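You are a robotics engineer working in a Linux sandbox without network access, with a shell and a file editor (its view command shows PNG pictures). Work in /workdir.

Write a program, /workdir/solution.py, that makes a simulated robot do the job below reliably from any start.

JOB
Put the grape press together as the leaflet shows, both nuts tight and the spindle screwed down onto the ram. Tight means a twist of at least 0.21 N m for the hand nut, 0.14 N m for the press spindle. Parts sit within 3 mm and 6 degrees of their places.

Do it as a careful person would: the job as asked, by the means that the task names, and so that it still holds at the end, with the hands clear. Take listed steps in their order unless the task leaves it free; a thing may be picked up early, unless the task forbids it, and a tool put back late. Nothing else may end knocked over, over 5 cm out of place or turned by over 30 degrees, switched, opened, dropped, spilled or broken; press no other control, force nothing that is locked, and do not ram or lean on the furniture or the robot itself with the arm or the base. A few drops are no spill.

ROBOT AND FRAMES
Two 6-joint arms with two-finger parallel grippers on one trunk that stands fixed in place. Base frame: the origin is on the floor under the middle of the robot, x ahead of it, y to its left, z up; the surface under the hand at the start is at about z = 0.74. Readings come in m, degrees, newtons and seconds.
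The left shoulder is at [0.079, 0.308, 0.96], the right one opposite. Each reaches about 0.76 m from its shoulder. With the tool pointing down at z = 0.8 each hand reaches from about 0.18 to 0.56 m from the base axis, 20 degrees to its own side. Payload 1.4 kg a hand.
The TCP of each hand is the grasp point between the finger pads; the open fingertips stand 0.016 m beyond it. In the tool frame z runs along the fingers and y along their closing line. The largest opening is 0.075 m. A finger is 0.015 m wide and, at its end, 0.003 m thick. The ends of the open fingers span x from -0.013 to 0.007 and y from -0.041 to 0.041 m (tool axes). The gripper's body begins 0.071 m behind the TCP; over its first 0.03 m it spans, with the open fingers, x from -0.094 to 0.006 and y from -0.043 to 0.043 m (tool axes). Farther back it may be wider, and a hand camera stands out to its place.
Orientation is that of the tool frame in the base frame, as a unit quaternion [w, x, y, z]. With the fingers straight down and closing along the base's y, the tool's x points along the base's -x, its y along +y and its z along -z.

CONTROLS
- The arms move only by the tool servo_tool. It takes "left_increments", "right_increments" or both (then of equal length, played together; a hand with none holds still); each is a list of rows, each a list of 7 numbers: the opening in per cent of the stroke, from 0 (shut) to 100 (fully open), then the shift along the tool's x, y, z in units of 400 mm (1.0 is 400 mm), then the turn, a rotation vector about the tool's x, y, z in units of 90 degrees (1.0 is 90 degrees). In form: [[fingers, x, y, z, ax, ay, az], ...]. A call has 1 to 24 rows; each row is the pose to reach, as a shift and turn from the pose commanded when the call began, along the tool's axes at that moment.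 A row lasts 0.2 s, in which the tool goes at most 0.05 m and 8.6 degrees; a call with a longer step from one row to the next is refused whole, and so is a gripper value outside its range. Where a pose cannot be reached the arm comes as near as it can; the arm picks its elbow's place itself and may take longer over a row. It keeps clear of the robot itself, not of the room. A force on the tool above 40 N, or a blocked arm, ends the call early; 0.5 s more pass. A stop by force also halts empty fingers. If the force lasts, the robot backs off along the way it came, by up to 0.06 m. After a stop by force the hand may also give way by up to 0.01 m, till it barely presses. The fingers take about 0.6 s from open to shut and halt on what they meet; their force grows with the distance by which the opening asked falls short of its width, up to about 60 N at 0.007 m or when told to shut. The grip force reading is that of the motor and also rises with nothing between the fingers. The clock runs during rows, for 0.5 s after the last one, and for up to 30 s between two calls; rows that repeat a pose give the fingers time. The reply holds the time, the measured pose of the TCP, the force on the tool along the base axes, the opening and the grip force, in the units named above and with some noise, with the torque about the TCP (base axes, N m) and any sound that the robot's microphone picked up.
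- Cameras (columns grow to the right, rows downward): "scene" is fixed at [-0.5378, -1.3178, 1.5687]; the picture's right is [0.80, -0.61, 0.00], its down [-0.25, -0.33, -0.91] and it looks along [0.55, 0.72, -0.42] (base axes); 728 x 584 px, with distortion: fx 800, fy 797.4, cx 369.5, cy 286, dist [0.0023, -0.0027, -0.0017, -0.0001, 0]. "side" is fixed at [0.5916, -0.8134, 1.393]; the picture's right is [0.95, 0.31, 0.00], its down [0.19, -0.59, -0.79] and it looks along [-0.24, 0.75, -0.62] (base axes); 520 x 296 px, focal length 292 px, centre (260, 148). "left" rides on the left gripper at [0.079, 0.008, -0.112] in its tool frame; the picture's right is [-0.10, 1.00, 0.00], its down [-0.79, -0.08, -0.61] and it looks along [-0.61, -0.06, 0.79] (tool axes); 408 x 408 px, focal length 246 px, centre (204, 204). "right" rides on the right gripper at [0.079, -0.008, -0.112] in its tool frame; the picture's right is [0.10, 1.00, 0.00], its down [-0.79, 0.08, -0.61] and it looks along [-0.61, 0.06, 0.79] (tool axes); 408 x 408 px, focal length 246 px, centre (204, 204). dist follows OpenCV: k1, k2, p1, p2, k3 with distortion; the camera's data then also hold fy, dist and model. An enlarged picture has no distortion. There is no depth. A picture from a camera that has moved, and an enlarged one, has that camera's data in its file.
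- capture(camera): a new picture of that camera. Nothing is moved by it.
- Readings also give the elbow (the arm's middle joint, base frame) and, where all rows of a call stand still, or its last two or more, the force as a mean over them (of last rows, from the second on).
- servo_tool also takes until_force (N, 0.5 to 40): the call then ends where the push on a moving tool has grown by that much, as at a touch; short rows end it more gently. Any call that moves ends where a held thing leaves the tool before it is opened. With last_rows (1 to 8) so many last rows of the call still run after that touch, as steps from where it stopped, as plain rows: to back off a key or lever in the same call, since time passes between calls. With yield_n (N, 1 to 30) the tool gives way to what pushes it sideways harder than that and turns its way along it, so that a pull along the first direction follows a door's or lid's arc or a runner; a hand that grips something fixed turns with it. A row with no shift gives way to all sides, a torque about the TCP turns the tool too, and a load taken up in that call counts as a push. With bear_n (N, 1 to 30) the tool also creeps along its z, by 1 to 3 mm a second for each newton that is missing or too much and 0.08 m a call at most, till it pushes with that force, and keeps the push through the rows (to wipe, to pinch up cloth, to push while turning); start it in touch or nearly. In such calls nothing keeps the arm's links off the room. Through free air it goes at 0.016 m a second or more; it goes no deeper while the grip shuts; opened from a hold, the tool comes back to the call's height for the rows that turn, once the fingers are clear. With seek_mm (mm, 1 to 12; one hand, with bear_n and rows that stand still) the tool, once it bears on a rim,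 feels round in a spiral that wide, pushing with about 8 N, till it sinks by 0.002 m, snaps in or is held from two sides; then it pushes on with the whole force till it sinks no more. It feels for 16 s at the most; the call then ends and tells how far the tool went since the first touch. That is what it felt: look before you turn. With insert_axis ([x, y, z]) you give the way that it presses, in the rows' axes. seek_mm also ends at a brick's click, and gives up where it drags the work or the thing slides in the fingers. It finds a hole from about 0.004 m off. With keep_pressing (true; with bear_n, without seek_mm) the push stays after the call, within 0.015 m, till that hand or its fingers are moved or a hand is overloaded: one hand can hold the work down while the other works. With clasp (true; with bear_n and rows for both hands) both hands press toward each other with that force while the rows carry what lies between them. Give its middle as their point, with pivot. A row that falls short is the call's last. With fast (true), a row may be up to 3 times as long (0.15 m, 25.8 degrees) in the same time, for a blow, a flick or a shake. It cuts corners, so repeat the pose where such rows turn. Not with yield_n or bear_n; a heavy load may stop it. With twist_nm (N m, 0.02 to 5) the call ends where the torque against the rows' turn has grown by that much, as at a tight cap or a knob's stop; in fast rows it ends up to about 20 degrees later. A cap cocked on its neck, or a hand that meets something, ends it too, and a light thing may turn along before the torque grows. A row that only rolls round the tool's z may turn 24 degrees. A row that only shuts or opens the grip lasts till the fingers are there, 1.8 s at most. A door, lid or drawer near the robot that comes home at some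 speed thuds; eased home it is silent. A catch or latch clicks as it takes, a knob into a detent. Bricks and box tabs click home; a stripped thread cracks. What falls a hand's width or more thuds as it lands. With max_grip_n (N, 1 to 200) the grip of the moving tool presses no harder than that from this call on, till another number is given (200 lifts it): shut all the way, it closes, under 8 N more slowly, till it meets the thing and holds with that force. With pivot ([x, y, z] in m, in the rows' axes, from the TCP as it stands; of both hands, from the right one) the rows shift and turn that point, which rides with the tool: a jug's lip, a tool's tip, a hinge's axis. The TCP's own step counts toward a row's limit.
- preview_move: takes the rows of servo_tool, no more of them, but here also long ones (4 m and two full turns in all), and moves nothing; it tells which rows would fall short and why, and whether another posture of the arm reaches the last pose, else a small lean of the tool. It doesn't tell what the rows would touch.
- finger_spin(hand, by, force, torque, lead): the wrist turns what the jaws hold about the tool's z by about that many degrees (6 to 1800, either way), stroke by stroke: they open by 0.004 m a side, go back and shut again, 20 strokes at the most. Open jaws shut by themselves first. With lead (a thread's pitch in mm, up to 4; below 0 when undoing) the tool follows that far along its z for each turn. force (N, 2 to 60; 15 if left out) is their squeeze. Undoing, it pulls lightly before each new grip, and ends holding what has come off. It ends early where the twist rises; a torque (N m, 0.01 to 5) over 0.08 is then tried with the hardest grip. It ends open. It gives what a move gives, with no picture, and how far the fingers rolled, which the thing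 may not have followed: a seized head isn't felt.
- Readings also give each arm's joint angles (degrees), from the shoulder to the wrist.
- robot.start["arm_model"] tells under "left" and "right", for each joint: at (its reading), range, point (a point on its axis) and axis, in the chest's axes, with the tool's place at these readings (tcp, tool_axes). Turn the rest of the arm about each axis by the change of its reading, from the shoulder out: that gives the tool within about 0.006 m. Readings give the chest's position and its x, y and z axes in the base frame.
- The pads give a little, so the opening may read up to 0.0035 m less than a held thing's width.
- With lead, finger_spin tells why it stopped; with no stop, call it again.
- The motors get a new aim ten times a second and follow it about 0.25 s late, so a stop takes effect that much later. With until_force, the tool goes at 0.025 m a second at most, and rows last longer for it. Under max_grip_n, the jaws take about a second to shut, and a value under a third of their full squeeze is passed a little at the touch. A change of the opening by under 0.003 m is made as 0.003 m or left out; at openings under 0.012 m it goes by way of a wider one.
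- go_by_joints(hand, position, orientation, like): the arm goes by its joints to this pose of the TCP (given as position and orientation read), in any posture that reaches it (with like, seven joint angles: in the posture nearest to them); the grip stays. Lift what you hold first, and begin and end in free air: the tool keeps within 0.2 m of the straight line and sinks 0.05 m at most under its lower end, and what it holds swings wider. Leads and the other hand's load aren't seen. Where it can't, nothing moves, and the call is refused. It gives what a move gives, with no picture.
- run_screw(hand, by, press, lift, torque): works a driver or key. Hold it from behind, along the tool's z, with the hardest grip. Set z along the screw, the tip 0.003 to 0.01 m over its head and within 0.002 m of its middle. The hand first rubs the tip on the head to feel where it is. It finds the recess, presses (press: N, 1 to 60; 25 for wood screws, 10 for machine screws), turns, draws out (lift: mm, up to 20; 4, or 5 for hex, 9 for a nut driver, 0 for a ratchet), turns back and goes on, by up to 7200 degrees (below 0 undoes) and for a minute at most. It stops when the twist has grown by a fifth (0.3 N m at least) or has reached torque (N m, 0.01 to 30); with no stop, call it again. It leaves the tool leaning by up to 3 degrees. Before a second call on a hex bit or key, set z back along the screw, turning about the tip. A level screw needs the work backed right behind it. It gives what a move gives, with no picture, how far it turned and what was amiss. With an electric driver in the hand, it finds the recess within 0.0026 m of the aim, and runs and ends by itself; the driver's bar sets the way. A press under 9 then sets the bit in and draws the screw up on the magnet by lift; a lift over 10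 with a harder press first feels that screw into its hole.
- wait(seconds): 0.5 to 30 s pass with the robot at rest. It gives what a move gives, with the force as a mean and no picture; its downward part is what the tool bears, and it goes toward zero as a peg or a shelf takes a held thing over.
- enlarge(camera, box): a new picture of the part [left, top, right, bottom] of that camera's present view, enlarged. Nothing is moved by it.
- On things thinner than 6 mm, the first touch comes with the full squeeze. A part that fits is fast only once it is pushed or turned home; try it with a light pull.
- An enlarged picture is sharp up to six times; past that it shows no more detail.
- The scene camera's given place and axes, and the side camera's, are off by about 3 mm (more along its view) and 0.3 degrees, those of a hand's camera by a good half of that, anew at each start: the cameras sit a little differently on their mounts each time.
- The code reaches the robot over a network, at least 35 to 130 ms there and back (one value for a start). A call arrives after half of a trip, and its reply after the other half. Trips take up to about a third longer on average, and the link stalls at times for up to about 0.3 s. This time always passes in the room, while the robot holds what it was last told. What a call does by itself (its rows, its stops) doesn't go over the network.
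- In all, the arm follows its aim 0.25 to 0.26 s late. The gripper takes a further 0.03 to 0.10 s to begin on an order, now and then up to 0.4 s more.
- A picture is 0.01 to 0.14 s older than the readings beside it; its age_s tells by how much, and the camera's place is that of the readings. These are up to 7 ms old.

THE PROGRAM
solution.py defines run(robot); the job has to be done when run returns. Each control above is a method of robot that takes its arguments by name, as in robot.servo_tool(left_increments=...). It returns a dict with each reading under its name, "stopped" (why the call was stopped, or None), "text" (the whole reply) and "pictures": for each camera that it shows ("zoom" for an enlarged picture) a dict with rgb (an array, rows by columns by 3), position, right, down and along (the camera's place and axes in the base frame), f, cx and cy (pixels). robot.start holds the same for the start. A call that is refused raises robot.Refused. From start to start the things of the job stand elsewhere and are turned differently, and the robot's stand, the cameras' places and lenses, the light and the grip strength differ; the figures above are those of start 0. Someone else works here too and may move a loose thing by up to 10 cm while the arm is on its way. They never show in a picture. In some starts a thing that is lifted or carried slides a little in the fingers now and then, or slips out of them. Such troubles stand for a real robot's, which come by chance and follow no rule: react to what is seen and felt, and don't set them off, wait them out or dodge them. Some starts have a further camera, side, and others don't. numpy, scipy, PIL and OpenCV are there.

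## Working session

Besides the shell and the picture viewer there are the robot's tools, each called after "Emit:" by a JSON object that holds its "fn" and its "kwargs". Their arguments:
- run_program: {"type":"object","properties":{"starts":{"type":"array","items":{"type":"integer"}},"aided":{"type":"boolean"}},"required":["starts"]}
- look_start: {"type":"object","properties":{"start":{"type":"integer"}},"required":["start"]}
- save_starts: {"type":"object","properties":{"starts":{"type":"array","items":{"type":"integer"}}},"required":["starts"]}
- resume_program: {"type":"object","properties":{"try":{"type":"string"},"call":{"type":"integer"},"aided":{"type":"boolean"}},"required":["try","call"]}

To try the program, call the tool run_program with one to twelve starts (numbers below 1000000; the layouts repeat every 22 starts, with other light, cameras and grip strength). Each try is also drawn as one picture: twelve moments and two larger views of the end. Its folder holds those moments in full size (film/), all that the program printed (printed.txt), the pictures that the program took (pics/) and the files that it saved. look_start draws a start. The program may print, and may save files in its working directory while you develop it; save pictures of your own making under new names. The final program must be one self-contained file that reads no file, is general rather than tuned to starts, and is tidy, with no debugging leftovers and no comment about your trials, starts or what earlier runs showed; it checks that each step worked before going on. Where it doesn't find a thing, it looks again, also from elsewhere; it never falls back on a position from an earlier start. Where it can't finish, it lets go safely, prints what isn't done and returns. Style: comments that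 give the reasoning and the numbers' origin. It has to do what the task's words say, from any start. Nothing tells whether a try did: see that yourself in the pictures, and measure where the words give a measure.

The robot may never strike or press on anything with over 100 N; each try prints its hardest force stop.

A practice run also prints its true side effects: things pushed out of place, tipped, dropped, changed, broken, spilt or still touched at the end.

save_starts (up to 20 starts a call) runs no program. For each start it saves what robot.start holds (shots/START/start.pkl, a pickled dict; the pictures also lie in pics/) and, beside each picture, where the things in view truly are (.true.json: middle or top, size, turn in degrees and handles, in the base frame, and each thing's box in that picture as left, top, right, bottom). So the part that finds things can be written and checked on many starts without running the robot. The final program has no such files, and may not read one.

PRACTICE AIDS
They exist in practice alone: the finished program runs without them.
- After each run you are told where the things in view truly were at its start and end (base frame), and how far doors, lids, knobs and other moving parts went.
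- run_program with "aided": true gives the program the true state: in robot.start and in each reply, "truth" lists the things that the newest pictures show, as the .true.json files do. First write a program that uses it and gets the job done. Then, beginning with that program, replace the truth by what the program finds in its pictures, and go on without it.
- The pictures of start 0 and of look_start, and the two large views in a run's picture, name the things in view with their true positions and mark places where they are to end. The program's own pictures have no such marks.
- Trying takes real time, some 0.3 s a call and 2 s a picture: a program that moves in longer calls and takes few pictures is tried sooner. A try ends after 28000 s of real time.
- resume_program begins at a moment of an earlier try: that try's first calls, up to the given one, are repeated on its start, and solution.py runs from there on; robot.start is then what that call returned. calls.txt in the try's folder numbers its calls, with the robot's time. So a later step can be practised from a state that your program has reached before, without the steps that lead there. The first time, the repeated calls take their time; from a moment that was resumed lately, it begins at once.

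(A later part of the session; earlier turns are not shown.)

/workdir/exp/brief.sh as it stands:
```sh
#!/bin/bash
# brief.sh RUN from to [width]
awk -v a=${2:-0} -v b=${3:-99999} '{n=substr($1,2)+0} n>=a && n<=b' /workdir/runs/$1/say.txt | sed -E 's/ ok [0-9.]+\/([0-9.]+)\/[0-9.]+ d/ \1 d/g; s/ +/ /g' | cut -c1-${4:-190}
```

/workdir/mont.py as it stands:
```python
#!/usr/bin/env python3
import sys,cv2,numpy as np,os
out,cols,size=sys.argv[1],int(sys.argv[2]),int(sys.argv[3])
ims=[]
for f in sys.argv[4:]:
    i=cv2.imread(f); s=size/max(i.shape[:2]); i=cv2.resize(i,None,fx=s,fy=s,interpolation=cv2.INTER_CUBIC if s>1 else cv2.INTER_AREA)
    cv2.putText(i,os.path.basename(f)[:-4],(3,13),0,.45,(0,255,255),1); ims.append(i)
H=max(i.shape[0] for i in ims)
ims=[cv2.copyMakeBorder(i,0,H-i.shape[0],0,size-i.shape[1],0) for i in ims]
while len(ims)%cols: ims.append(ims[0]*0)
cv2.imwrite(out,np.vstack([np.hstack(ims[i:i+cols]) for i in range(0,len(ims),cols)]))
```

```bash
cd /workdir && exp/brief.sh 024_start6 960 1300 170 | head -120
```

```text
[960] twist 10 False [ 0. 15. 6.] (0.7 -2.8 1.6|-0.8 -0.1 0.5)
[966] study pan 1.00 d0.2, nut 0.93 d0.2, z:pan 1.00 d0.1, z:nut 0.88 d0.2 miss(-0.8 0.1 2.1|0.0 -0.1 -0.0) err[-0.1 1.6 -1. ] t0
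[966] settle (-1.4 -1.4 1.9|-0.3 -0.0 -0.3) 0 (-1.4 -1.4 1.9|-0.3 -0.0 -0.3)
[969] twist 10 False [-2. -1. 2.] (0.7 -3.2 -2.0|-1.0 0.1 0.1)
[974] settle (-3.2 -1.6 -4.9|-0.2 1.0 0.4) 1 (-1.1 0.1 -1.6|-0.1 0.3 0.1)
[977] twist 10 False [-4. 5. 6.] (0.7 -2.9 -3.2|-0.9 0.2 0.4)
[981] settle (-1.1 -1.2 -3.5|-0.1 0.4 -0.3) 0 (-1.1 -1.2 -3.5|-0.1 0.4 -0.3)
[984] twist 10 False [-4. -2. 6.] (0.7 -2.3 2.7|-0.9 -0.2 0.8)
[990] study pan 1.00 d0.1, nut 0.92 d0.1, z:pan 1.00 d0.1, z:nut 0.86 d0.1 miss(0.8 -0.1 0.3|0.0 0.1 -0.0) err[-0.2 1.6 -0.8] t0
[990] settle (0.6 -0.8 3.9|0.1 -0.6 0.0) 0 (0.6 -0.8 3.9|0.1 -0.6 0.0)
[993] twist 10 False [1. 0. 9.] (-0.1 1.1 -4.1|0.2 0.6 1.1)
[997] settle (-0.6 -1.0 -1.8|-0.1 0.3 0.1) 0 (-0.6 -1.0 -1.8|-0.1 0.3 0.1)
[1000] twist 10 False [-2. -8. 13.] (0.4 -0.0 -0.4|-0.3 -0.1 1.2)
[1004] settle (0.2 -1.0 -0.3|-0.1 -0.1 -0.4) 0 (0.2 -1.0 -0.3|-0.1 -0.1 -0.4)
[1006] twist 45 False [-7. 38. 31.] (0.5 0.0 0.1|-0.0 -0.0 1.9)
[1007] twist 45 False [-3. 34. 26.] (0.7 -0.2 0.2|-0.1 -0.1 1.9)
[1008] twist 45 False [-4. 41. 14.] (0.8 -0.0 0.3|-0.1 -0.2 1.1)
[1009] twist 45 False [ 5. 20. 33.] (1.0 -0.2 0.1|-0.0 -0.3 2.1)
[1010] twist 45 False [ 6. 5. 42.] (1.0 0.4 -0.3|-0.2 -0.1 2.6)
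[1015] study pan 0.98 d1.5, nut 0.95 d0.2, z:pan 0.99 d0.0, z:nut 0.89 d0.1 miss(0.7 0.6 -0.0|-0.1 0.1 0.0) err[-0.2 1.6 -1.1] t0
[1015] GOAL spindle
[1015] SURVEY missing []
[1016] travel 1 (-0.3 -0.7 0.2|0.2 -0.1 0.1)
[1016] PICK right spindle at [ 569.1 -213.2 781. ] cost 0.7 t=1449
[1018] travel 2 (-0.3 0.8 0.2|-0.1 0.1 -0.1)
[1020] study spin 0.81 d0.8, z:spin 0.80 d0.7 tilt0
[1021] settle (1.0 -0.6 1.3|-0.0 -0.2 -0.1) 0 (1.0 -0.6 1.3|-0.0 -0.2 -0.1)
[1023] study spin 0.86 d0.4, z:spin 0.84 d0.3 tilt0
[1023] settle (0.6 -0.6 1.1|-0.1 -0.2 -0.1) 0 (0.6 -0.6 1.1|-0.1 -0.2 -0.1)
[1025] settle (-0.6 -0.8 -2.8|0.0 0.6 -0.3) 1 (-0.8 0.2 -2.3|-0.1 0.6 -0.1)
[1028] STOP stopped in row 6 (right hand): the held thing left the tool; the commanded pose is now the measured one
[1028] TROUBLE the right arm was stopped: stopped in row 6 (right hand): the held thing left the tool; the commanded pose is now the measured one
[1030] LOSE spindle [ 572.9 -211.9 853. ]
[1030] GOAL spindle
[1031] travel 1 (-1.1 -2.1 2.4|-0.0 -0.3 0.2)
[1034] confirm spindle True 0.84/0.87/0.99 z 0.88/0.99 [ 585. -191. 757.] tilt 73 [-6.3 -4.3 -0. ] 
[1034] SURVEY missing []
[1034] PICK right spindle at [ 584.8 -191.3 756.8] cost 0.6 t=1469
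[1035] travel 1 (0.4 1.1 2.3|-0.4 0.0 0.3)
[1037] study spin 0.84 d0.5, z:spin 0.82 d0.7 tilt73
[1040] settle (0.4 -2.7 -2.4|0.2 -0.4 -0.6) 2 (-1.1 -0.4 -1.7|-0.1 0.2 -0.2)
[1042] study spin 0.81 d0.2, z:spin 0.86 d1.0 tilt73
[1042] settle (-1.4 -0.5 -1.6|-0.1 0.1 -0.4) 0 (-1.4 -0.5 -1.6|-0.1 0.1 -0.4)
[1046] settle (0.7 1.8 -2.1|0.0 -0.0 0.3) 3 (-0.2 -0.4 -0.9|-0.0 0.0 0.2)
[1051] study spin 0.87 d2.9, z:spin 0.88 d0.2 tilt74
[1051] held (-1.5 0.2 -1.9|0.0 -0.0 -0.1) open 49.0 tilt 29
[1051] PUT right spindle crossbar [491.1 233.6 870.4] t=1490
[1053] travel 2 (-1.9 0.3 -4.7|-0.4 0.8 0.3)
[1055] study cros 0.98 d4.8, spin 0.85 d0.3, z:cros 0.99 d0.3, z:spin 0.91 d0.9 miss(-4.7 0.7 36.4|0.3 0.2 -0.0) err[0.5 7.4 0.9] t1
[1056] settle (-0.0 1.1 0.2|0.2 -0.1 -0.0) 0 (-0.0 1.1 0.2|0.2 -0.1 -0.0)
[1058] study cros 0.98 d1.4, spin 0.88 d0.2, z:cros 0.99 d0.1, z:spin 0.88 d0.1 miss(-1.3 0.7 27.8|0.5 -0.5 -0.0) err[2. 2.5 1.3] t1
[1058] TROUBLE the right arm doesn't reach
[1061] GOAL spindle
[1061] SURVEY missing []
[1061] PUT right spindle None [498.5 20.6 745. ] t=1505
[1063] travel 2 (-2.4 0.6 -1.1|0.1 0.4 0.1)
[1065] study spin 0.88 d0.3, z:spin 0.89 d0.2 miss(-21.0 -10.1 5.9|1.3 -1.2 -0.0)
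[1066] settle (0.9 -1.4 1.4|-0.6 -0.3 0.0) 0 (0.9 -1.4 1.4|-0.6 -0.3 0.0)
[1068] study spin 0.87 d0.2, z:spin 0.92 d0.5 miss(-17.3 -10.0 8.1|0.5 -1.1 -0.0)
[1069] settle (1.8 -0.8 1.1|0.0 -0.5 -0.2) 0 (1.8 -0.8 1.1|0.0 -0.5 -0.2)
[1071] study spin 0.75 d0.2, z:spin 0.86 d0.4 miss(-2.7 -0.7 3.0|0.4 -0.9 -0.0)
[1073] creep [0. 0. 7.] 2 lag 5.0 (0.3 1.8 5.0|0.0 -0.5 0.1)
[1073] lower True (0.3 1.8 4.0|0.0 -0.5 0.1)
[1078] study spin 0.74 d3.4, z:spin 0.62 d3.1 miss(-4.3 -3.2 -1.0|-1.2 -2.6 -0.0)
[1081] travel 2 (-1.9 1.0 3.6|-0.6 -0.5 0.2)
[1081] PICK left spindle at [467. 37.6 762.7] cost 0.4 t=1536
[1083] travel 2 (0.1 5.6 -6.6|0.3 0.6 0.6)
[1085] study spin 0.95 d8.7, z:spin 0.97 d1.4 tilt73
[1088] settle (-0.7 -6.9 7.2|-0.6 -0.9 -0.3) 2 (0.2 -0.5 1.9|-0.2 0.1 -0.1)
[1090] study spin 0.87 d1.0, z:spin 0.91 d0.8 tilt73
[1090] settle (0.1 -1.8 2.3|-0.5 -0.5 1.8) 0 (0.1 -1.8 2.3|-0.5 -0.5 1.8)
[1093] STOP stopped (left hand): the force on the tool passed its limit at 50 N (the readings are from after the stop); the commanded pose is now the measured one
[1093] TROUBLE the left arm was stopped: stopped (left hand): the force on the tool passed its limit at 50 N (the readings are from after the stop); the commanded pose is
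[1096] GOAL spindle
[1096] SURVEY missing []
[1096] PICK left spindle at [463.3 39.3 756.2] cost 0.8 t=1554
[1097] travel 1 (9.8 -7.7 7.4|-2.1 -1.8 0.2)
[1099] study spin 1.00 d0.3, z:spin 0.98 d0.2 tilt73
[1106] settle (-5.3 3.9 -2.9|1.1 1.3 -0.3) 6 (-0.6 1.0 8.4|-0.3 -0.8 0.4)
[1108] study spin 1.00 d0.1, z:spin 1.00 d0.1 tilt73
[1109] settle (-0.6 1.2 7.9|-0.3 -0.7 0.5) 1 (1.8 0.3 0.7|0.1 -0.2 0.3)
[1112] TROUBLE something holds the left arm up
[1114] GOAL spindle
[1114] SURVEY missing []
[1114] PICK left spindle at [463.8 39.4 756.2] cost 1.2 t=1570
[1116] travel 2 (0.3 -0.1 -1.7|-0.1 -0.4 0.2)
[1118] study spin 1.00 d0.3, z:spin 0.98 d0.2 tilt73
[1121] settle (-2.3 0.3 -1.3|0.2 0.3 -0.2) 2 (-0.1 -0.2 -0.3|0.1 -0.0 -0.2)
[1123] study spin 1.00 d0.2, z:spin 0.98 d0.1 tilt73
[1123] settle (0.7 -0.5 0.3|0.1 -0.1 -0.2) 0 (0.7 -0.5 0.3|0.1 -0.1 -0.2)
[1128] TROUBLE something holds the left arm up
[1130] GOAL spindle
[1130] SURVEY missing []
[1130] PICK left spindle at [464.2 39.3 756.4] cost 1.6 t=1585
[1132] travel 2 (0.4 -0.4 -3.5|0.2 0.2 -0.3)
[1134] study spin 0.99 d0.4, z:spin 0.97 d0.1 tilt73
[1135] settle (-0.6 0.2 0.8|-0.1 -0.0 -0.1) 0 (-0.6 0.2 0.8|-0.1 -0.0 -0.1)
[1137] study spin 0.99 d0.2, z:spin 0.97 d0.1 tilt73
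[1137] settle (0.5 0.3 1.5|0.0 0.1 -0.2) 0 (0.5 0.3 1.5|0.0 0.1 -0.2)
[1139] settle (-5.6 4.5 -0.7|0.8 1.3 -0.1) 1 (0.8 0.1 1.1|0.0 -0.2 0.2)
[1144] study spin 1.00 d0.4, z:spin 0.99 d0.3 tilt74
[1144] held (2.9 -0.0 0.5|0.5 0.3 0.4) open 48.2 tilt 34
[1144] PUT left spindle crossbar [491.1 233.7 870.3] t=1598
[1147] travel 3 (1.5 1.2 -3.9|0.7 0.3 -0.1)
[1149] study cros 0.96 d0.2, spin 0.97 d0.3, z:cros 0.93 d0.1, z:spin 0.95 d0.1 miss(-2.8 0.7 41.0|-0.1 0.9 0.0) err[ 2.5 -1.8 2.4] t1
[1151] settle (-5.4 -1.6 3.3|-0.9 1.0 -0.3) 1 (0.4 -0.3 2.6|-0.4 -0.4 0.1)
[1153] study cros 0.92 d0.1, spin 0.93 d0.2, z:cros 0.94 d0.0, z:spin 0.95 d0.2 miss(-1.9 -2.0 25.0|-0.7 0.5 0.0) err[3.2 2.5 2.5] t2
[1155] settle (0.5 -1.5 3.0|-0.8 -0.4 0.0) 2 (0.8 0.1 2.9|0.1 -0.4 -0.2)
[1158] creep [ 0. -0. 8.] 3 lag 1.6 (-1.4 -0.8 1.6|-0.0 0.2 0.0)
[1160] study cros 0.93 d0.1, spin 0.96 d0.1, z:cros 0.88 d0.0, z:spin 0.92 d0.0 miss(0.2 -2.7 20.4|-0.2 -0.1 0.0) err[1.4 6.2 1.9] t2
[1164] settle (2.2 -1.0 -0.4|-0.0 -0.2 -0.3) 4 (0.5 0.4 0.6|-0.0 0.0 -0.0)
[1166] study cros 0.91 d0.1, spin 0.94 d0.2, z:cros 0.89 d0.0, z:spin 0.92 d0.1 miss(-1.2 -0.7 19.1|0.0 0.2 0.0) err[2.4 2. 2.6] t2
[1167] settle (0.3 -1.2 0.9|-0.2 0.1 -0.2) 1 (-0.2 -0.0 0.2|0.1 -0.3 0.1)
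[1172] creep [ 0.1 -0.1 21. ] 5 lag 11.4 (-0.0 -0.5 11.3|-1.1 -0.9 -0.3)
[1172] lower False (-0.0 -0.5 10.3|-1.1 -0.9 -0.3)
[1174] settle (1.2 0.5 -3.7|0.1 0.2 0.0) 0 (1.2 0.5 -3.7|0.1 0.2 0.0)
[1176] study cros 0.92 d0.1, spin 0.87 d0.3, z:cros 0.91 d0.1, z:spin 0.88 d0.4 miss(-1.3 -1.2 30.6|0.2 0.4 0.0) err[2.7 2.6 6.1] t0
[1179] creep [ 0. -0. 8.] 3 lag 1.1 (-0.0 0.5 1.1|-0.0 -0.2 0.0)
[1181] study cros 0.94 d0.0, spin 0.92 d0.2, z:cros 0.94 d0.0, z:spin 0.89 d0.3 miss(-1.7 -0.0 20.0|0.1 0.4 0.0) err[ 2.3 -0.7 5.5] t0
[1187] settle (-0.3 -1.1 0.0|-0.3 0.3 -0.2) 6 (0.0 -0.3 1.9|-0.0 -0.2 -0.1)
```

View /workdir/runs/024_start6/film.png

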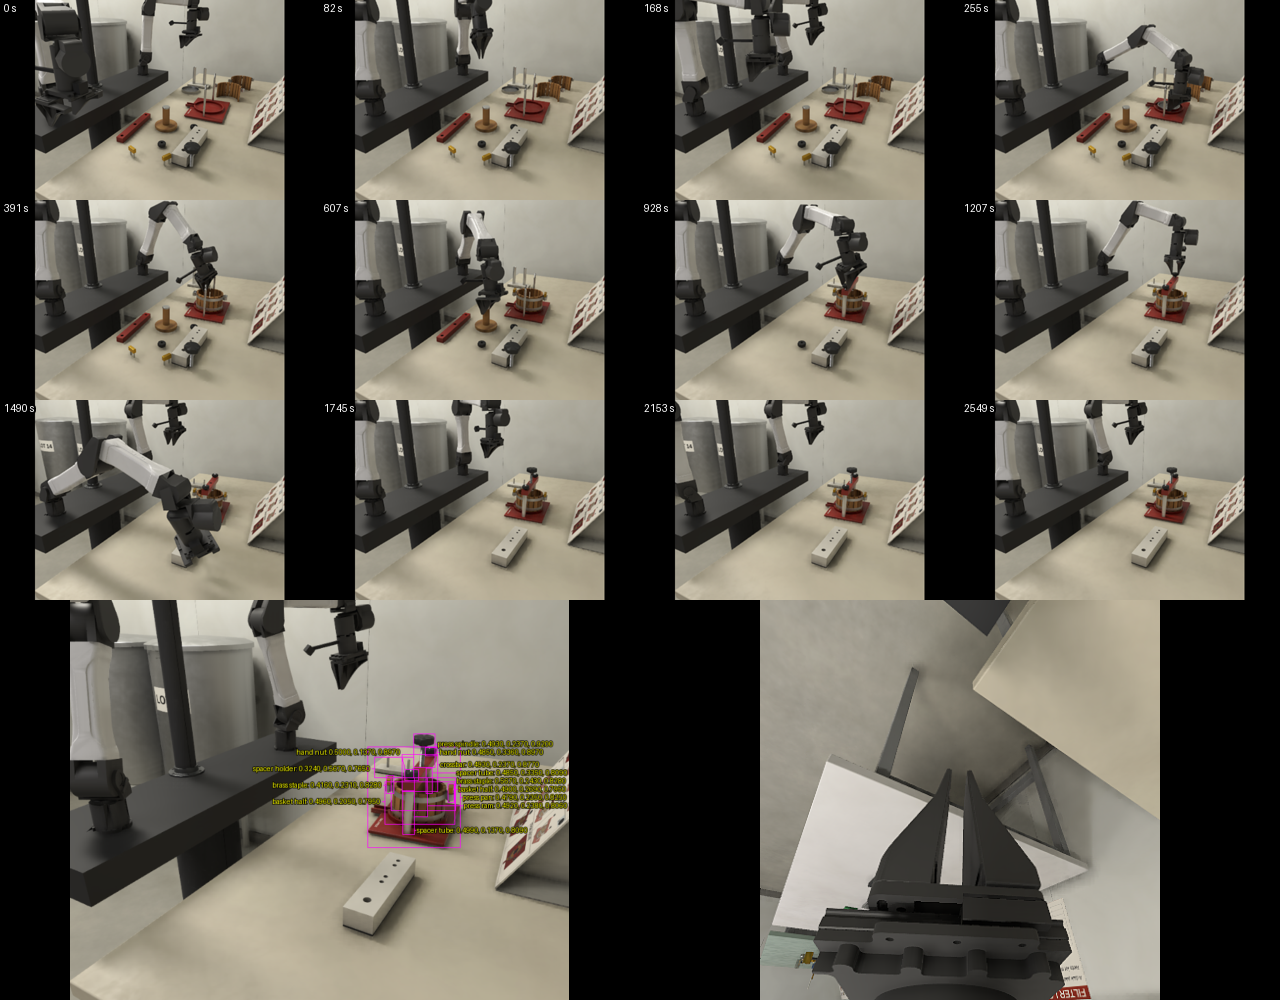

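```bash
cd /workdir && ls runs/024_start0/ov09* runs/024_start6/ov1[0-2]* | tr '\n' ' ' | sed 's/runs\/024_//g'; python3 mont.py mine/m.png 3 500 runs/024_start0/ov0910.jpg runs/024_start0/ov0911.jpg runs/024_start0/ov1036.jpg runs/024_start6/ov1159.jpg runs/024_start6/ov1160.jpg runs/024_start6/ov1090.jpg
```

```text
start0/ov0901.jpg start0/ov0902.jpg start0/ov0905.jpg start0/ov0906.jpg start0/ov0910.jpg start0/ov0911.jpg start0/ov0918.jpg start0/ov0919.jpg start0/ov0923.jpg start0/ov0924.jpg start0/ov0931.jpg start0/ov0932.jpg start0/ov0936.jpg start0/ov0937.jpg start0/ov0949.jpg start0/ov0950.jpg start0/ov0954.jpg start0/ov0955.jpg start0/ov0962.jpg start0/ov0963.jpg start0/ov0968.jpg start0/ov0969.jpg start0/ov0981.jpg start0/ov0982.jpg start0/ov0986.jpg start0/ov0987.jpg start0/ov0997.jpg start0/ov0998.jpg start6/ov1014.jpg start6/ov1015.jpg start6/ov1019.jpg start6/ov1020.jpg start6/ov1022.jpg start6/ov1023.jpg start6/ov1032.jpg start6/ov1034.jpg start6/ov1036.jpg start6/ov1037.jpg start6/ov1041.jpg start6/ov1042.jpg start6/ov1050.jpg start6/ov1051.jpg start6/ov1054.jpg start6/ov1055.jpg start6/ov1057.jpg start6/ov1058.jpg start6/ov1064.jpg start6/ov1065.jpg start6/ov1067.jpg start6/ov1068.jpg start6/ov1070.jpg start6/ov1071.jpg start6/ov1077.jpg start6/ov1078.jpg start6/ov1084.jpg start6/ov1085.jpg start6/ov1089.jpg start6/ov1090.jpg start6/ov1098.jpg start6/ov1099.jpg start6/ov1107.jpg start6/ov1108.jpg start6/ov1117.jpg start6/ov1118.jpg start6/ov1122.jpg start6/ov1123.jpg start6/ov1133.jpg start6/ov1134.jpg start6/ov1136.jpg start6/ov1137.jpg start6/ov1143.jpg start6/ov1144.jpg start6/ov1148.jpg start6/ov1149.jpg start6/ov1152.jpg start6/ov1153.jpg start6/ov1159.jpg start6/ov1160.jpg start6/ov1165.jpg start6/ov1166.jpg start6/ov1175.jpg start6/ov1176.jpg start6/ov1180.jpg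 start6/ov1181.jpg start6/ov1194.jpg start6/ov1195.jpg start6/ov1199.jpg start6/ov1200.jpg start6/ov1213.jpg start6/ov1214.jpg start6/ov1218.jpg start6/ov1219.jpg start6/ov1228.jpg start6/ov1229.jpg start6/ov1233.jpg start6/ov1234.jpg start6/ov1256.jpg start6/ov1259.jpg start6/ov1262.jpg start6/ov1264.jpg start6/ov1267.jpg start6/ov1271.jpg start6/ov1274.jpg start6/ov1276.jpg start6/ov1277.jpg start6/ov1280.jpg start6/ov1282.jpg start6/ov1286.jpg start6/ov1287.jpg start6/ov1290.jpg start6/ov1293.jpg start6/ov1296.jpg start6/ov1298.jpg 
```

View /workdir/mine/m.png

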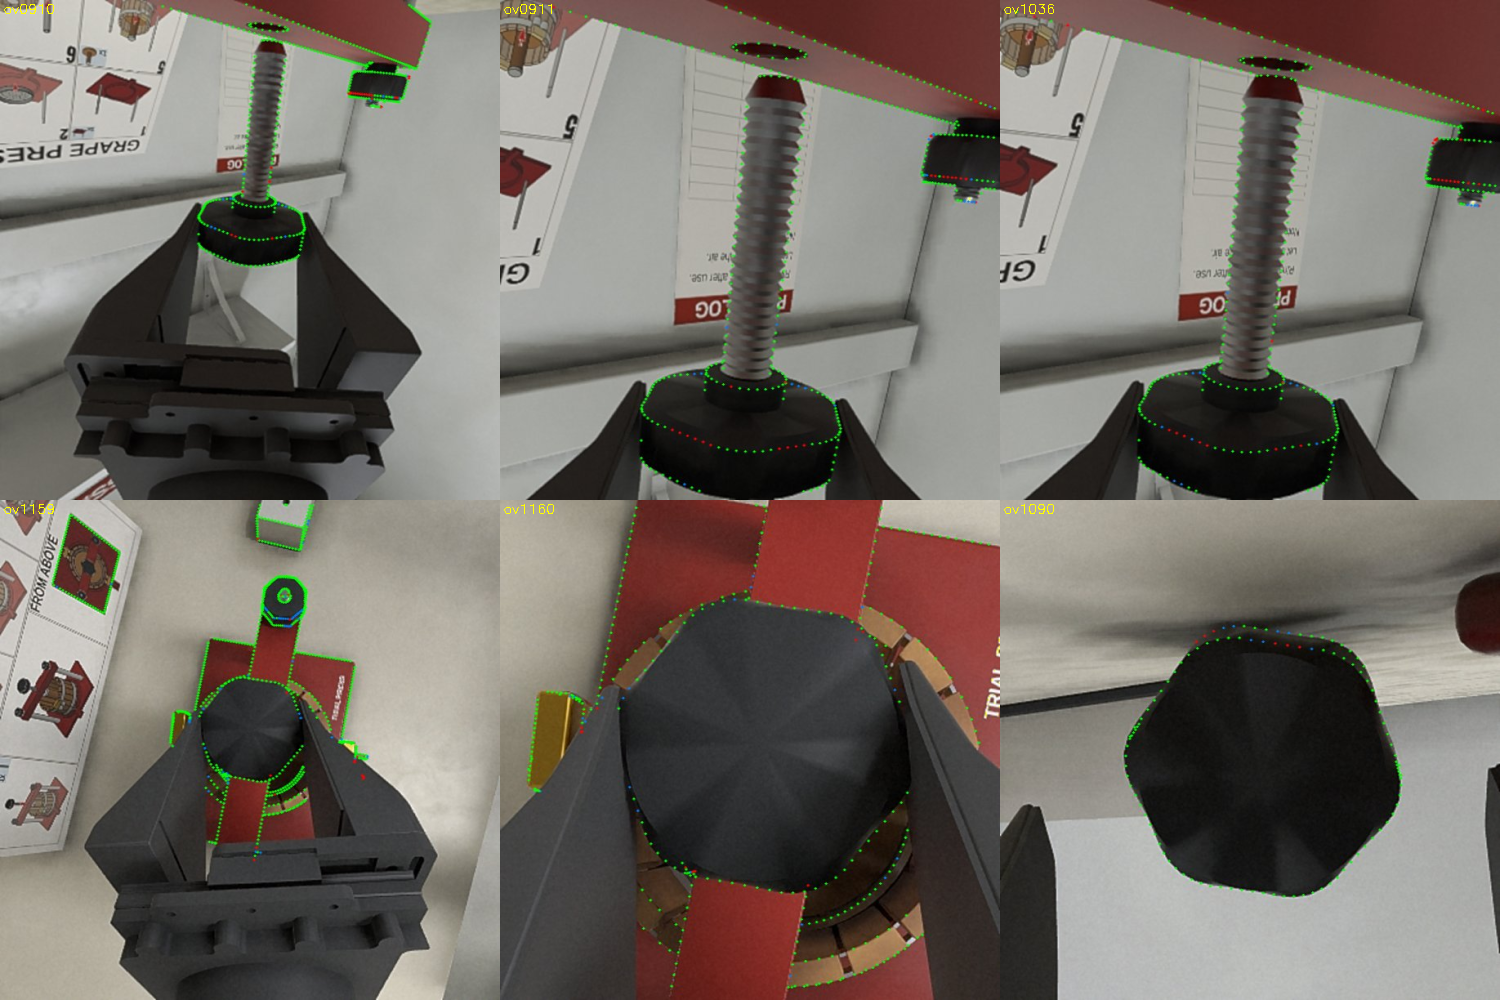

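```bash
cd /workdir && cat src/f_belief.py src/g_world.py
```

```text
# ---------------------------------------------------------------------------
# One Kalman filter holds the errors of the arms, the cameras and the things together. The
# readings are off by millimetres and degrees, so every picture also calibrates the arm.
# ---------------------------------------------------------------------------
class Frame:
    """A pose relative to a parent frame (None: the base), known to within a small step along its own axes."""

    def __init__(self, belief, parent, local, doubt):
        self.belief, self.parent, self.local = belief, parent, local
        self.terms = belief.add(self, doubt)

    @property
    def pose(self):
        return self.local if self.parent is None else self.parent.pose @ self.local

    def motions(self):
        """How each of the filter's terms would move this frame, told in the base frame."""
        M = self.belief.motions(self.parent)
        M[:, self.terms] += adjoint(self.pose)
        return M

    def correct(self, error):
        self.local = moved(self.local, error)


class Hand(Frame):
    """Where an arm's tool truly is: each joint's reading is off by a fixed part and one that wanders with posture."""

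    FIXED, WANDER, BACKLASH = 1.2 * DEG, 0.2 * DEG, 0.03 * DEG

    def __init__(self, belief, arm):
        super().__init__(belief, None, None, np.diag(np.repeat([self.FIXED, self.WANDER], 6)) ** 2)
        self.arm, self.errors, self.aged_at = arm, np.zeros(12), arm.q

    @property
    def offset(self):
        return self.errors[:6] + self.errors[6:]

    @property
    def q(self):
        return self.arm.q + self.offset

    @property
    def pose(self):
        return self.arm.tool(self.q)

    def motions(self):
        M = self.belief.motions(None)
        M[:, self.terms] = np.tile(adjoint(shift(*self.pose[:3, 3])) @ self.arm.jacobian(self.q), 2)
        return M

    def correct(self, error):
        self.errors += error

    def age(self):
        """Forgets the wandering part as far as the arm has moved; a joint that has stirred may have backlash."""
        travel = np.abs(self.arm.q - self.aged_at)
        self.aged_at = self.arm.q
        kept = math.exp(-norm(travel) / (120 * DEG))
        terms, P = np.arange(self.terms.start + 6, self.terms.stop), self.belief.doubt
        self.errors[6:] *= kept
        P[terms] *= kept
        P[:, terms] *= kept
        P[terms, terms] += (1 - kept ** 2) * self.WANDER ** 2 + np.minimum(travel / 4, self.BACKLASH) ** 2


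class Belief:
    def __init__(self):
        self.frames, self.doubt = [], np.zeros((0, 0))

    def add(self, frame, doubt):
        terms = slice(len(self.doubt), len(self.doubt) + len(doubt))
        self.doubt = np.pad(self.doubt, (0, len(doubt)))
        self.doubt[terms, terms] = doubt
        self.frames.append(frame)
        return terms

    def motions(self, frame):
        return np.zeros((6, len(self.doubt))) if frame is None else frame.motions()

    def between(self, frame, other):
        """The frame's pose in the other's, and how the filter's terms move it along its own axes."""
        pose = frame.pose
        H = adjoint(inv(pose)) @ (frame.motions() - self.motions(other))
        return pose if other is None else inv(other.pose) @ pose, H

    def doubt_between(self, frame, other):
        H = self.between(frame, other)[1]
        return H @ self.doubt @ H.T

    def loosen(self, frame, doubt):
        self.doubt[frame.terms, frame.terms] += doubt

    def restart(self, frame, parent, local, doubt):
        frame.parent, frame.local = parent, local
        self.doubt[frame.terms] = self.doubt[:, frame.terms] = 0
        self.loosen(frame, doubt)

    def attach(self, frame, parent):
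        """Lets the frame ride on another parent from now on."""
        local, H = self.between(frame, parent)
        frame.parent, frame.local = parent, local
        change = np.eye(len(self.doubt))
        change[frame.terms] = H
        self.doubt = change @ self.doubt @ change.T

    def fuse(self, frame, other, pose, weight, pull=0):
        """Takes in that the frame lies at `pose` in the other's, with that inverse covariance."""
        total = np.zeros(len(self.doubt))
        for _ in range(2):
            expected, H = self.between(frame, other)
            gain = self.doubt @ H.T @ np.linalg.inv(np.eye(6) + weight @ H @ self.doubt @ H.T)
            errors = gain @ (weight @ (step_to(expected, pose) + H @ total) + pull)
            for each in self.frames:
                each.correct((errors - total)[each.terms])
            total = errors
        self.doubt -= gain @ weight @ H @ self.doubt
        self.doubt = (self.doubt + self.doubt.T) / 2


# ---------------------------------------------------------------------------
# The world: finding the things and keeping track of them
# ---------------------------------------------------------------------------
ARM_REACH = 0.80        # nothing of the job lies farther from both shoulders
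HALF_TURN = turn(Z * math.pi)


def along_own(pose, doubt, axes):
    """A covariance given along other axes and about their origin, told along the pose's own."""
    A = adjoint(inv(pose) @ axes)
    return A @ doubt @ A.T


class Thing(Frame):
    def __init__(self, belief, kind):
        super().__init__(belief, None, UPRIGHT, np.zeros((6, 6)))
        self.kind, self.shape = kind, kind.shape
        self.found = False      # and not lost since
        self.socket = None      # the place that it sits in, unless that is the bare table

    @property
    def middle(self):
        return apply(self.pose, self.shape.middle)

    @property
    def known(self):
        return self.found and self.root.found

    @property
    def root(self):
        """The thing at the bottom of those that it sits on."""
        return self.parent.root if isinstance(self.parent, Thing) else self

    @property
    def held(self):
        return self.known and isinstance(self.parent, Hand)

    @property
    def place(self):
        """Where it is, as a Socket with the way out of it."""
        if self.socket:
            return Socket(self.parent, self.kind, inv(self.parent.pose) @ self.kind.stance(self.pose),
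                          self.socket.stops / MM, self.socket.guided)
        return Socket(None, self.kind, self.kind.stance(self.pose))

    @property
    def grip(self):
        """The Grip that it is truly held in, with a round thing's roll taken out."""
        pose = inv(self.local)
        roll = math.atan2(pose[0, 1], pose[1, 1]) * self.kind.round
        return Grip(turn(Z * roll) @ pose, self.parent.arm.opening)

    def play(self, mm, degrees):
        """The covariance of sliding so far: any way in the fingers, else across the table."""
        if not self.held:
            mm, degrees = (X + Y) * mm, Z * degrees
        return along_own(self.pose, spread(mm, degrees), shift(*self.middle))


def over(depth):
    """The stops for a part that a rod or hole takes over `depth` mm above its seat."""
    return (0, depth + 11, 2.5), (0, depth + 3, 0.8)


class Socket:
    """A place for a kind of part: on the press, in a holder or, with no owner, on the table.

    `stops` are the points on the way in at which to look and correct: mm along its x, mm upward, and how
    near the part has to be there. A `guided` part is led by a rod or hole from the last stop on.
    """

    def __init__(self, owner, kind, local, stops=((0, 25, 6), (0, 6, 2.5)), guided=False, wobble=0):
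        self.owner, self.kind, self.local, self.guided, self.wobble = owner, kind, local, guided, wobble
        self.stops = np.array(stops) * MM

    @property
    def pose(self):
        return self.owner.pose @ self.local if self.owner else self.local

    @property
    def way(self):
        """The stops as shifts in the base frame."""
        return self.stops[:, :2] @ (self.pose[:3, [0, 2]].T if self.owner else np.array([X, Z]))

    def miss(self, thing):
        """The step from this place to the thing, leaving out turns that make no difference."""
        step = min((step_to(self.pose @ S, thing.pose) for S in self.kind.turns), key=lambda s: norm(s[3:]))
        step[5] *= not self.kind.round
        return step


class Camera(Frame):
    def __init__(self, belief, hand, picture):
        self.given = inv(hand.arm.read) @ camera_pose(picture)
        super().__init__(belief, hand, self.given, spread(2, 0.25))
        self.name, self.whole = hand.arm.side, View.of(picture)
        # The gripper's body, low in the middle of the picture, is a neutral grey.
        height, width = picture["rgb"].shape[:2]
        body = picture["rgb"][3 * height // 4:, 3 * width // 8:5 * width // 8].mean(axis=(0, 1))
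        self.balance = body.mean() / body

    def shows(self, tools, points):
        """The share of the points that lie in the picture's upper half, clear of the gripper, for a stack of tool poses."""
        seen_at = np.linalg.inv(tools @ self.local)[..., :3, :] @ np.c_[points, np.ones(len(points))].T
        pixels = self.whole.project(seen_at.swapaxes(-1, -2))
        return (self.whole.inside(pixels) & (pixels[..., 1] < self.whole.centre[1])).mean(axis=-1)


class World:
    def __init__(self, robot):
        self.robot, self.belief = robot, Belief()
        self.hands = [Hand(self.belief, Arm(robot, side)) for side in ("left", "right")]
        self.cameras = {hand: Camera(self.belief, hand, robot.start["pictures"][hand.arm.side]) for hand in self.hands}
        self.things = [Thing(self.belief, kind) for kind in KINDS for _ in range(kind.count)]
        self.trunk = trunk_shape(), shift(*robot.start["chest position"])
        self.leads = []         # spots that are worth a look for what is missing
        self.thorough = False   # whether things are looked for that may have fallen
        holder, stand = self.one(HOLDER), self.one(TUBE_STAND)
        self.racks = [Socket(stand, TUBE, shift(0, y * MM, PEG_FOOT * MM), over(PEG_TOP - PEG_FOOT), True)
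                      for y in (-PEG_Y, PEG_Y)]
        self.racks += [Socket(holder, STAPLE, shift(x * MM, 0, (HOLDER_TOP - LEG) * MM), over(LEG), True)
                       for x in STAPLE_HOLES]
        self.racks += [Socket(holder, SPINDLE, shift(SPINDLE_HOLE * MM, 0, 4 * MM), over(HOLDER_TOP - 4), True)]
        self.sockets = list(self.racks)     # and the places in the press that have been worked on

    def all(self, kind):
        return [thing for thing in self.things if thing.kind is kind]

    def one(self, kind):
        return self.all(kind)[0]

    def known(self, but=()):
        return [thing for thing in self.things if thing.known and thing not in but]

    def doubt(self, frame, other):
        """How far off the one may be, sideways, as seen from the other."""
        return math.sqrt(np.linalg.eigvalsh(self.belief.doubt_between(frame, other)[:3, :3])[-1])

    def sitter(self, socket):
        return next((thing for thing in self.known() if thing.socket is socket), None)

    def grasp(self, hand, thing, grip):
        """The pads bring a part to their middle and square it up; along them it stays where it was."""
        error = min((step_to(thing.place.pose @ S @ grip.pose, hand.pose) for S in thing.kind.turns), key=norm)
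        squared = error * [0, 1, 0, 1, 0, 1]
        self.belief.attach(thing, hand)
        thing.local, thing.socket = moved(UPRIGHT, squared) @ thing.local, None
        doubt = spread(1, (2.5, 2, 2.5)) + np.outer(squared, squared) / 3
        self.belief.loosen(thing, along_own(thing.pose, doubt, hand.pose))
        hand.arm.carry(thing.kind.mass, apply(thing.local, thing.shape.middle))

    def release(self, thing, place):
        self.belief.attach(thing, place.owner)
        thing.socket = place if place.owner else None
        self.belief.loosen(thing, spread(1.5, 1.5))

    def bed(self, thing, place):
        """A part that seems to lie on its seat lies flat on it. That leaves the pictures only two axes to tell."""
        miss = place.miss(thing) * [0, 0, 1, 1, 1, 0]
        if place.owner and abs(miss[2]) < 5 * MM and norm(miss[3:]) < 5 * DEG:
            weight = np.diag([0, 0, 1, 1, 1, 0]) @ np.linalg.inv(spread(0.4, 0.5))
            self.belief.fuse(thing, place.owner, moved(thing.local, -miss), weight)

    def lose(self, thing):
        self.leads.append(thing.middle)
        self.thorough = True
        self.belief.attach(thing, None)
        thing.found, thing.socket = False, None

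    # --- pictures

    def picture(self, camera, points=None):
        """A new View: the whole picture, or enlarged to the given points in the base frame."""
        if points is None:
            picture = self.robot.capture(camera=camera.name)["pictures"][camera.name]
        else:
            whole, points = camera.whole, apply(inv(camera.pose), points)
            pixels = np.clip(whole.project(points), 0, whole.size)
            low, high = pixels.min(axis=0), pixels.max(axis=0)
            least = max(1 / 6, whole.focal / max(points[:, 2].mean(), 0.1) / FINEST)
            size = np.floor(whole.size * np.clip(((high - low) / whole.size).max(), least, 1))
            corner = np.round(np.clip((low + high - size) / 2, 0, whole.size - size))
            box = [int(v) for v in (*corner, *(corner + size))]
            picture = self.robot.enlarge(camera=camera.name, box=box)["pictures"]["zoom"]
        # The camera's place has more digits than the hand's reading.
        arm = camera.parent.arm
        arm.read = camera_pose(picture) @ inv(camera.given)
        arm.q = arm.joints(arm.read)
        for hand in self.hands:
            hand.age()
        return View.of(picture, camera.balance)

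    def robot_balls(self, camera):
        """The balls of both arms in a camera's frame, without those round the camera itself."""
        centres, radii = map(np.concatenate, zip(*(hand.arm.balls(hand.q, hand.arm.opening) for hand in self.hands)))
        centres = apply(inv(camera.pose), centres)
        ahead = centres[:, 2] > radii + 0.012
        return centres[ahead], radii[ahead] + 0.8 * MM

    def cover(self, camera, shape, pose, but):
        """A test of which points (camera's frame) on a shape are hidden by the robot or by other things."""
        middle, to_camera = apply(pose, shape.middle), inv(camera.pose)

        def in_the_way(centres, radii):
            along = np.clip(centres @ middle / (middle @ middle), 0, 1)
            return lengths(centres - along[..., None] * middle) < radii + shape.radius + 0.03

        centres, radii = self.robot_balls(camera)
        near = in_the_way(centres, radii)
        centres, radii = centres[near], radii[near]
        solids = [(thing.shape, to_camera @ thing.pose) for thing in self.things
                  if thing is not but and (thing.known or (thing.found and thing.root is but))]
        solids = [(s, inv(T)) for s, T in solids if in_the_way(apply(T, s.middle), s.extent)]

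        def hidden(points):
            along = np.clip(points @ centres.T / (points ** 2).sum(axis=1)[:, None], 0, 1)
            covered = (lengths(centres - along[..., None] * points[:, None]) < radii).any(axis=1)
            for solid, T in solids:
                covered |= solid.hides(apply(T, points), T[:3, 3])
            return covered
        return hidden

    def fit(self, view, camera, thing, extra=0, near=None):
        """The best Fit of a thing, searched for as widely as it is in doubt and by `extra` more, or just `near` a pose."""
        guess, shape = inv(camera.pose) @ thing.pose, thing.shape
        doubt = self.belief.doubt_between(thing, camera) + extra
        start, reach = (guess, None) if near is None else (near, 1.5 * MM)
        hidden = self.cover(camera, shape, start, thing)
        if thing.kind is DISH and view.focal / norm(start[:3, 3]) > 800:     # its holes are then 3 pixels wide
            return SieveFit(view, shape, guess, doubt, hidden, start)
        unrolled = np.diag([1, 1, 1, 1, 1, 0.01 if thing.kind.round else 1])
        lobed = thing.kind.round and thing.kind.period and doubt[5, 5] > (5 * DEG) ** 2
        rolls = np.arange(-2, 2) * thing.kind.period / 4 * DEG if lobed else [0]
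        fits = [Fit(view, shape, guess, doubt, hidden, pose @ turn(Z * roll), reach)
                for pose, roll in itertools.product(variants(view, shape, start, unrolled @ doubt @ unrolled), rolls)]
        return max(fits, key=lambda fit: fit.merit)

    def take(self, fit, frame, camera):
        """Takes a Fit into the filter. Shapes and edges are true only to tenths of a mm, and less in depth."""
        middle = shift(*fit.shape.middle)
        sight = (inv(middle) @ inv(fit.pose))[:3, 3]
        floor = spread(0.15, 0.15 + 0.02 / fit.shape.radius)
        floor[:3, :3] += np.outer(sight, sight) * (0.002 + 0.12 * MM / fit.shape.radius) ** 2
        soften = np.linalg.inv(np.eye(6) + fit.weight @ along_own(UPRIGHT, floor, middle))
        weight = soften @ fit.weight
        step = step_to(inv(camera.pose) @ frame.pose, fit.pose)
        surprise = step @ np.linalg.solve(np.eye(6) + weight @ self.belief.doubt_between(frame, camera), weight) @ step
        if surprise > 25 and isinstance(frame, Thing):
            # Five times the doubt: the thing has moved, and the arm mustn't be blamed for it.
            step = adjoint(inv(middle)) @ step
            self.belief.loosen(frame, frame.play(norm(step[:3]) / MM, norm(step[3:]) / DEG))
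        self.belief.fuse(frame, camera, fit.pose, weight, soften @ fit.pull)

    def track(self, view, camera, thing):
        """Measures a thing in a picture. True if it was seen, False if it is plainly gone, else None."""
        points = apply(inv(camera.pose) @ thing.pose, thing.shape.skin)
        if not (view.inside(view.project(points)) & (points[:, 2] > 0.02)).any():
            return None
        fit = self.fit(view, camera, thing, spread(0.7, 0.5))
        if thing.kind is DISH and not isinstance(fit, SieveFit):
            return None
        plain = fit.share > 0.6 or (thing.held and fit.share > 0.25)
        if plain and not fit.sure:
            wider = self.fit(view, camera, thing, thing.play(6, 7) + spread(0.7, 0.5))
            fit = wider if wider.merit > fit.merit + 0.1 and wider.support > 0.85 else fit
        if fit.pixels > 50 and fit.support > 0.63 and fit.colour > 0.55:
            self.take(fit, thing, camera)
            return True
        near = norm(points.mean(axis=0)) < 0.38
        return False if plain and near and fit.merit < 0.85 and fit.support < 0.63 else None

    def see_fingers(self, view, camera):
        """Finds how the camera truly sits on its hand, from the fingers in its picture."""
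        hand, shape = camera.parent, fingers_shape(camera.parent.arm.opening)
        guess = inv(camera.local)
        solids = [(thing.shape, inv(thing.pose) @ camera.pose) for thing in self.known()]
        fit = Fit(view, shape, guess, self.belief.doubt_between(hand, camera) + spread(0.3, 0.1),
                  lambda points: np.any([s.hides(apply(T, points), T[:3, 3]) for s, T in solids] + [points[:, 2] < 0], axis=0))
        if fit.support > 0.7 and fit.share > 0.7:
            self.take(fit, hand, camera)

    def look(self, hand, things=(), closely=None):
        """Measures all that the hand's camera shows, then `things` again, enlarged to the points `closely`.

        Returns those of them that were seen. Loose things that are plainly gone are forgotten.
        """
        camera = self.cameras[hand]
        view = self.picture(camera)
        if not any(thing.held for thing in self.things):
            self.see_fingers(view, camera)
        seen = set()
        for thing in self.known():
            # The same view errs the same way again, so older pictures mustn't outweigh the newest.
            self.belief.loosen(thing, thing.play(0.2, 0.2) if thing.held else thing.play(0.1, 0.03))
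            found = self.track(view, camera, thing)
            seen |= {thing} if found else set()
            if found is False and not thing.held and not thing.socket:
                self.lose(thing)
        if closely is not None:
            view = self.picture(camera, closely)
            seen |= {thing for thing in things if thing.known and self.track(view, camera, thing)}
        return seen

    # --- searching

    def clashes(self, kind, pose, camera):
        """Whether a thing at this pose would lie inside a known one, or mostly behind them."""
        points, eye = apply(pose, kind.shape.spots[:80]), camera.pose[:3, 3]
        inside, behind = np.zeros((2, len(points)), bool)
        for other in self.known():
            T = inv(other.pose)
            if norm(other.middle - pose[:3, 3]) < other.shape.extent + 2 * kind.shape.radius + 0.2:
                inside |= other.shape.distance(apply(T, points)) < 1.5 * MM
                behind |= other.shape.hides(apply(T, points), apply(T, eye))
        return inside.mean() > 0.15 or behind.mean() > 0.6

    def propose(self, view, camera, kind):
        """Poses on the table at which the picture suggests a thing of this kind, the likeliest first."""
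        shape, to_camera, eye = kind.shape, inv(camera.pose), camera.pose[:3, 3]
        pitch = max(0.04, 0.6 * shape.radius)
        poses = kind.lying(12 if shape.radius > 0.04 else 20, kind.rests + kind.falls * self.thorough)
        cells = np.array([(x, y, 0) for x in np.arange(-0.4, 0.95, pitch) for y in np.arange(-1.1, 1.1, pitch)])
        away = np.min([lengths((cells - hand.arm.base)[:, :2]) for hand in self.hands], axis=0)
        cells = cells[away < ARM_REACH + shape.extent / 2]
        middles = apply(to_camera, cells + apply(poses[0], shape.middle))
        scales = view.focal / np.maximum(middles[:, 2], 1e-3)
        shown = view.inside(view.project(middles), -scales[:, None] * pitch / 2)
        shown &= (middles[:, 2] > 0.12) & (lengths(middles) < 0.8)
        found = []
        for cell, middle, scale in zip(cells[shown], middles[shown], scales[shown]):
            level = view.reduced(shape.radius * scale / 26)
            scale *= level.focal / view.focal
            reach = min(math.ceil(0.62 * pitch * scale), WIDEST_SCAN)
            near = int(reach + 0.7 * shape.radius * scale)
            x, y = np.maximum(np.round(level.project(middle)).astype(int) - near, 0)
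            around = level.layers[:, y:y + 2 * near, x:x + 2 * near]
            cue = around[SLANTS + kind.stuff] * (around[:SLANTS].max(axis=0) > 0.3 if kind.stuff >= PALE else 1)
            if cue.sum() < 0.08 * (shape.radius * scale) ** 2:
                continue
            for pose in poses:
                guess = to_camera @ shift(*cell) @ pose
                edges, colour = scan(level, shape, guess, reach)
                scores = edges + 0.4 * colour
                found.append((scores.max(), pose, shifted(level, shape, guess, scores)))
        proposals = []
        for score, pose, guess in sorted(found, key=lambda entry: -entry[0])[:80]:
            middle, ray = apply(pose, shape.middle), apply(camera.pose @ guess, shape.middle) - eye
            pose = shift(*(eye + ray * (middle - eye)[2] / ray[2] - middle)) @ pose
            again = any(norm(gap(pose, other) * [1, 1, 1, 0.1, 0.1, 0.1]) < 0.012 for other in proposals)
            if score > 0.4 and len(proposals) < 8 and not again and not self.clashes(kind, pose, camera):
                proposals.append(pose)
        return proposals

    def suppose(self, thing, pose, socket=None, mm=8, degrees=4):
        """Starts the thing's estimate afresh, in a socket or on the table, free to have slid and turned so far."""
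        owner = socket and socket.owner
        thing.socket = socket
        self.belief.restart(thing, owner, inv(owner.pose) @ pose if owner else pose, spread(0.3, 0.3))
        rolling = spread(0, Z * 20 * thing.kind.round)
        self.belief.loosen(thing, rolling + (spread(1, 1) if socket else thing.play(mm, degrees)))

    def search(self, hand):
        """Looks in the hand's picture for the things that are missing."""
        camera = self.cameras[hand]
        view = self.picture(camera)
        for centre, radius in zip(*self.robot_balls(camera)):
            cv2.circle(view.blind, np.round(view.project(centre)).astype(int).tolist(),
                       int(view.focal * radius / centre[2]) + 2, 1.0, -1)
        for kind in KINDS:
            missing = [thing for thing in self.all(kind) if not thing.found]
            # A tube on its peg looks like one on the table farther off, so its stand has to be known first.
            if not missing or (kind is TUBE and not self.one(TUBE_STAND).known):
                continue
            options = [(s.pose, s) for s in self.sockets if s.kind is kind and s.owner.known and not self.sitter(s)]
            options += [(pose, None) for pose in self.propose(view, camera, kind)]
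            hints, glimpses = [], []
            for pose, socket in options:
                self.suppose(missing[0], pose, socket)
                fit = self.fit(view, camera, missing[0])
                # A corner of one white block looks like a corner of the other.
                whole = fit.share > (0.85 if kind in (HOLDER, TUBE_STAND) else 0.5)
                if whole and fit.support > 0.65 and fit.colour > 0.6:
                    hints.append((fit, pose, socket))
                elif fit.share > 0.35 and fit.sure:
                    glimpses.append((fit.merit, apply(pose, kind.shape.middle)))
            hints.sort(key=lambda hint: -hint[0].merit)
            while hints and missing:
                first = hints[0][0].pose
                rivals = [hint for hint in hints if norm(np.cross(unit(apply(first, kind.shape.middle)),
                                                                  apply(hint[0].pose, kind.shape.middle))) < 0.03]
                hints = [hint for hint in hints if not any(hint is rival for rival in rivals)]
                if not self.clashes(kind, camera.pose @ first, camera) and self.confirm(missing[0], camera, rivals):
                    missing.pop(0)
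            if missing and glimpses:
                self.leads.append(max(glimpses, key=lambda glimpse: glimpse[0])[1])

    def confirm(self, thing, camera, rivals):
        """Accepts the best of rival readings of one spot, if an enlarged picture bears it out."""
        corners = apply(camera.pose @ rivals[0][0].pose, thing.shape.skin)
        view = self.picture(camera, np.vstack([corners + 0.006, corners - 0.006]))
        closer = []
        for fit, pose, socket in rivals[:5]:
            self.suppose(thing, pose, socket)
            closer.append((self.fit(view, camera, thing, near=fit.pose), pose, socket))
        fit, pose, socket = max(closer, key=lambda hint: hint[0].merit + 0.1 * bool(hint[2]))
        if thing.kind in (PAN, HOLDER):
            # Only a spout or some holes tell these from their half turn.
            self.suppose(thing, pose @ HALF_TURN)
            turned = self.fit(view, camera, thing, near=fit.pose @ HALF_TURN)
            if abs(turned.support - fit.support) < 0.03:
                return False
            fit, pose = (turned, pose @ HALF_TURN) if turned.support > fit.support else (fit, pose)
        thing.found = fit.support > 0.72 and fit.colour > 0.8
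        if thing.found:
            self.suppose(thing, pose, socket, 50, 20)
            self.take(fit, thing, camera)
        return thing.found
```

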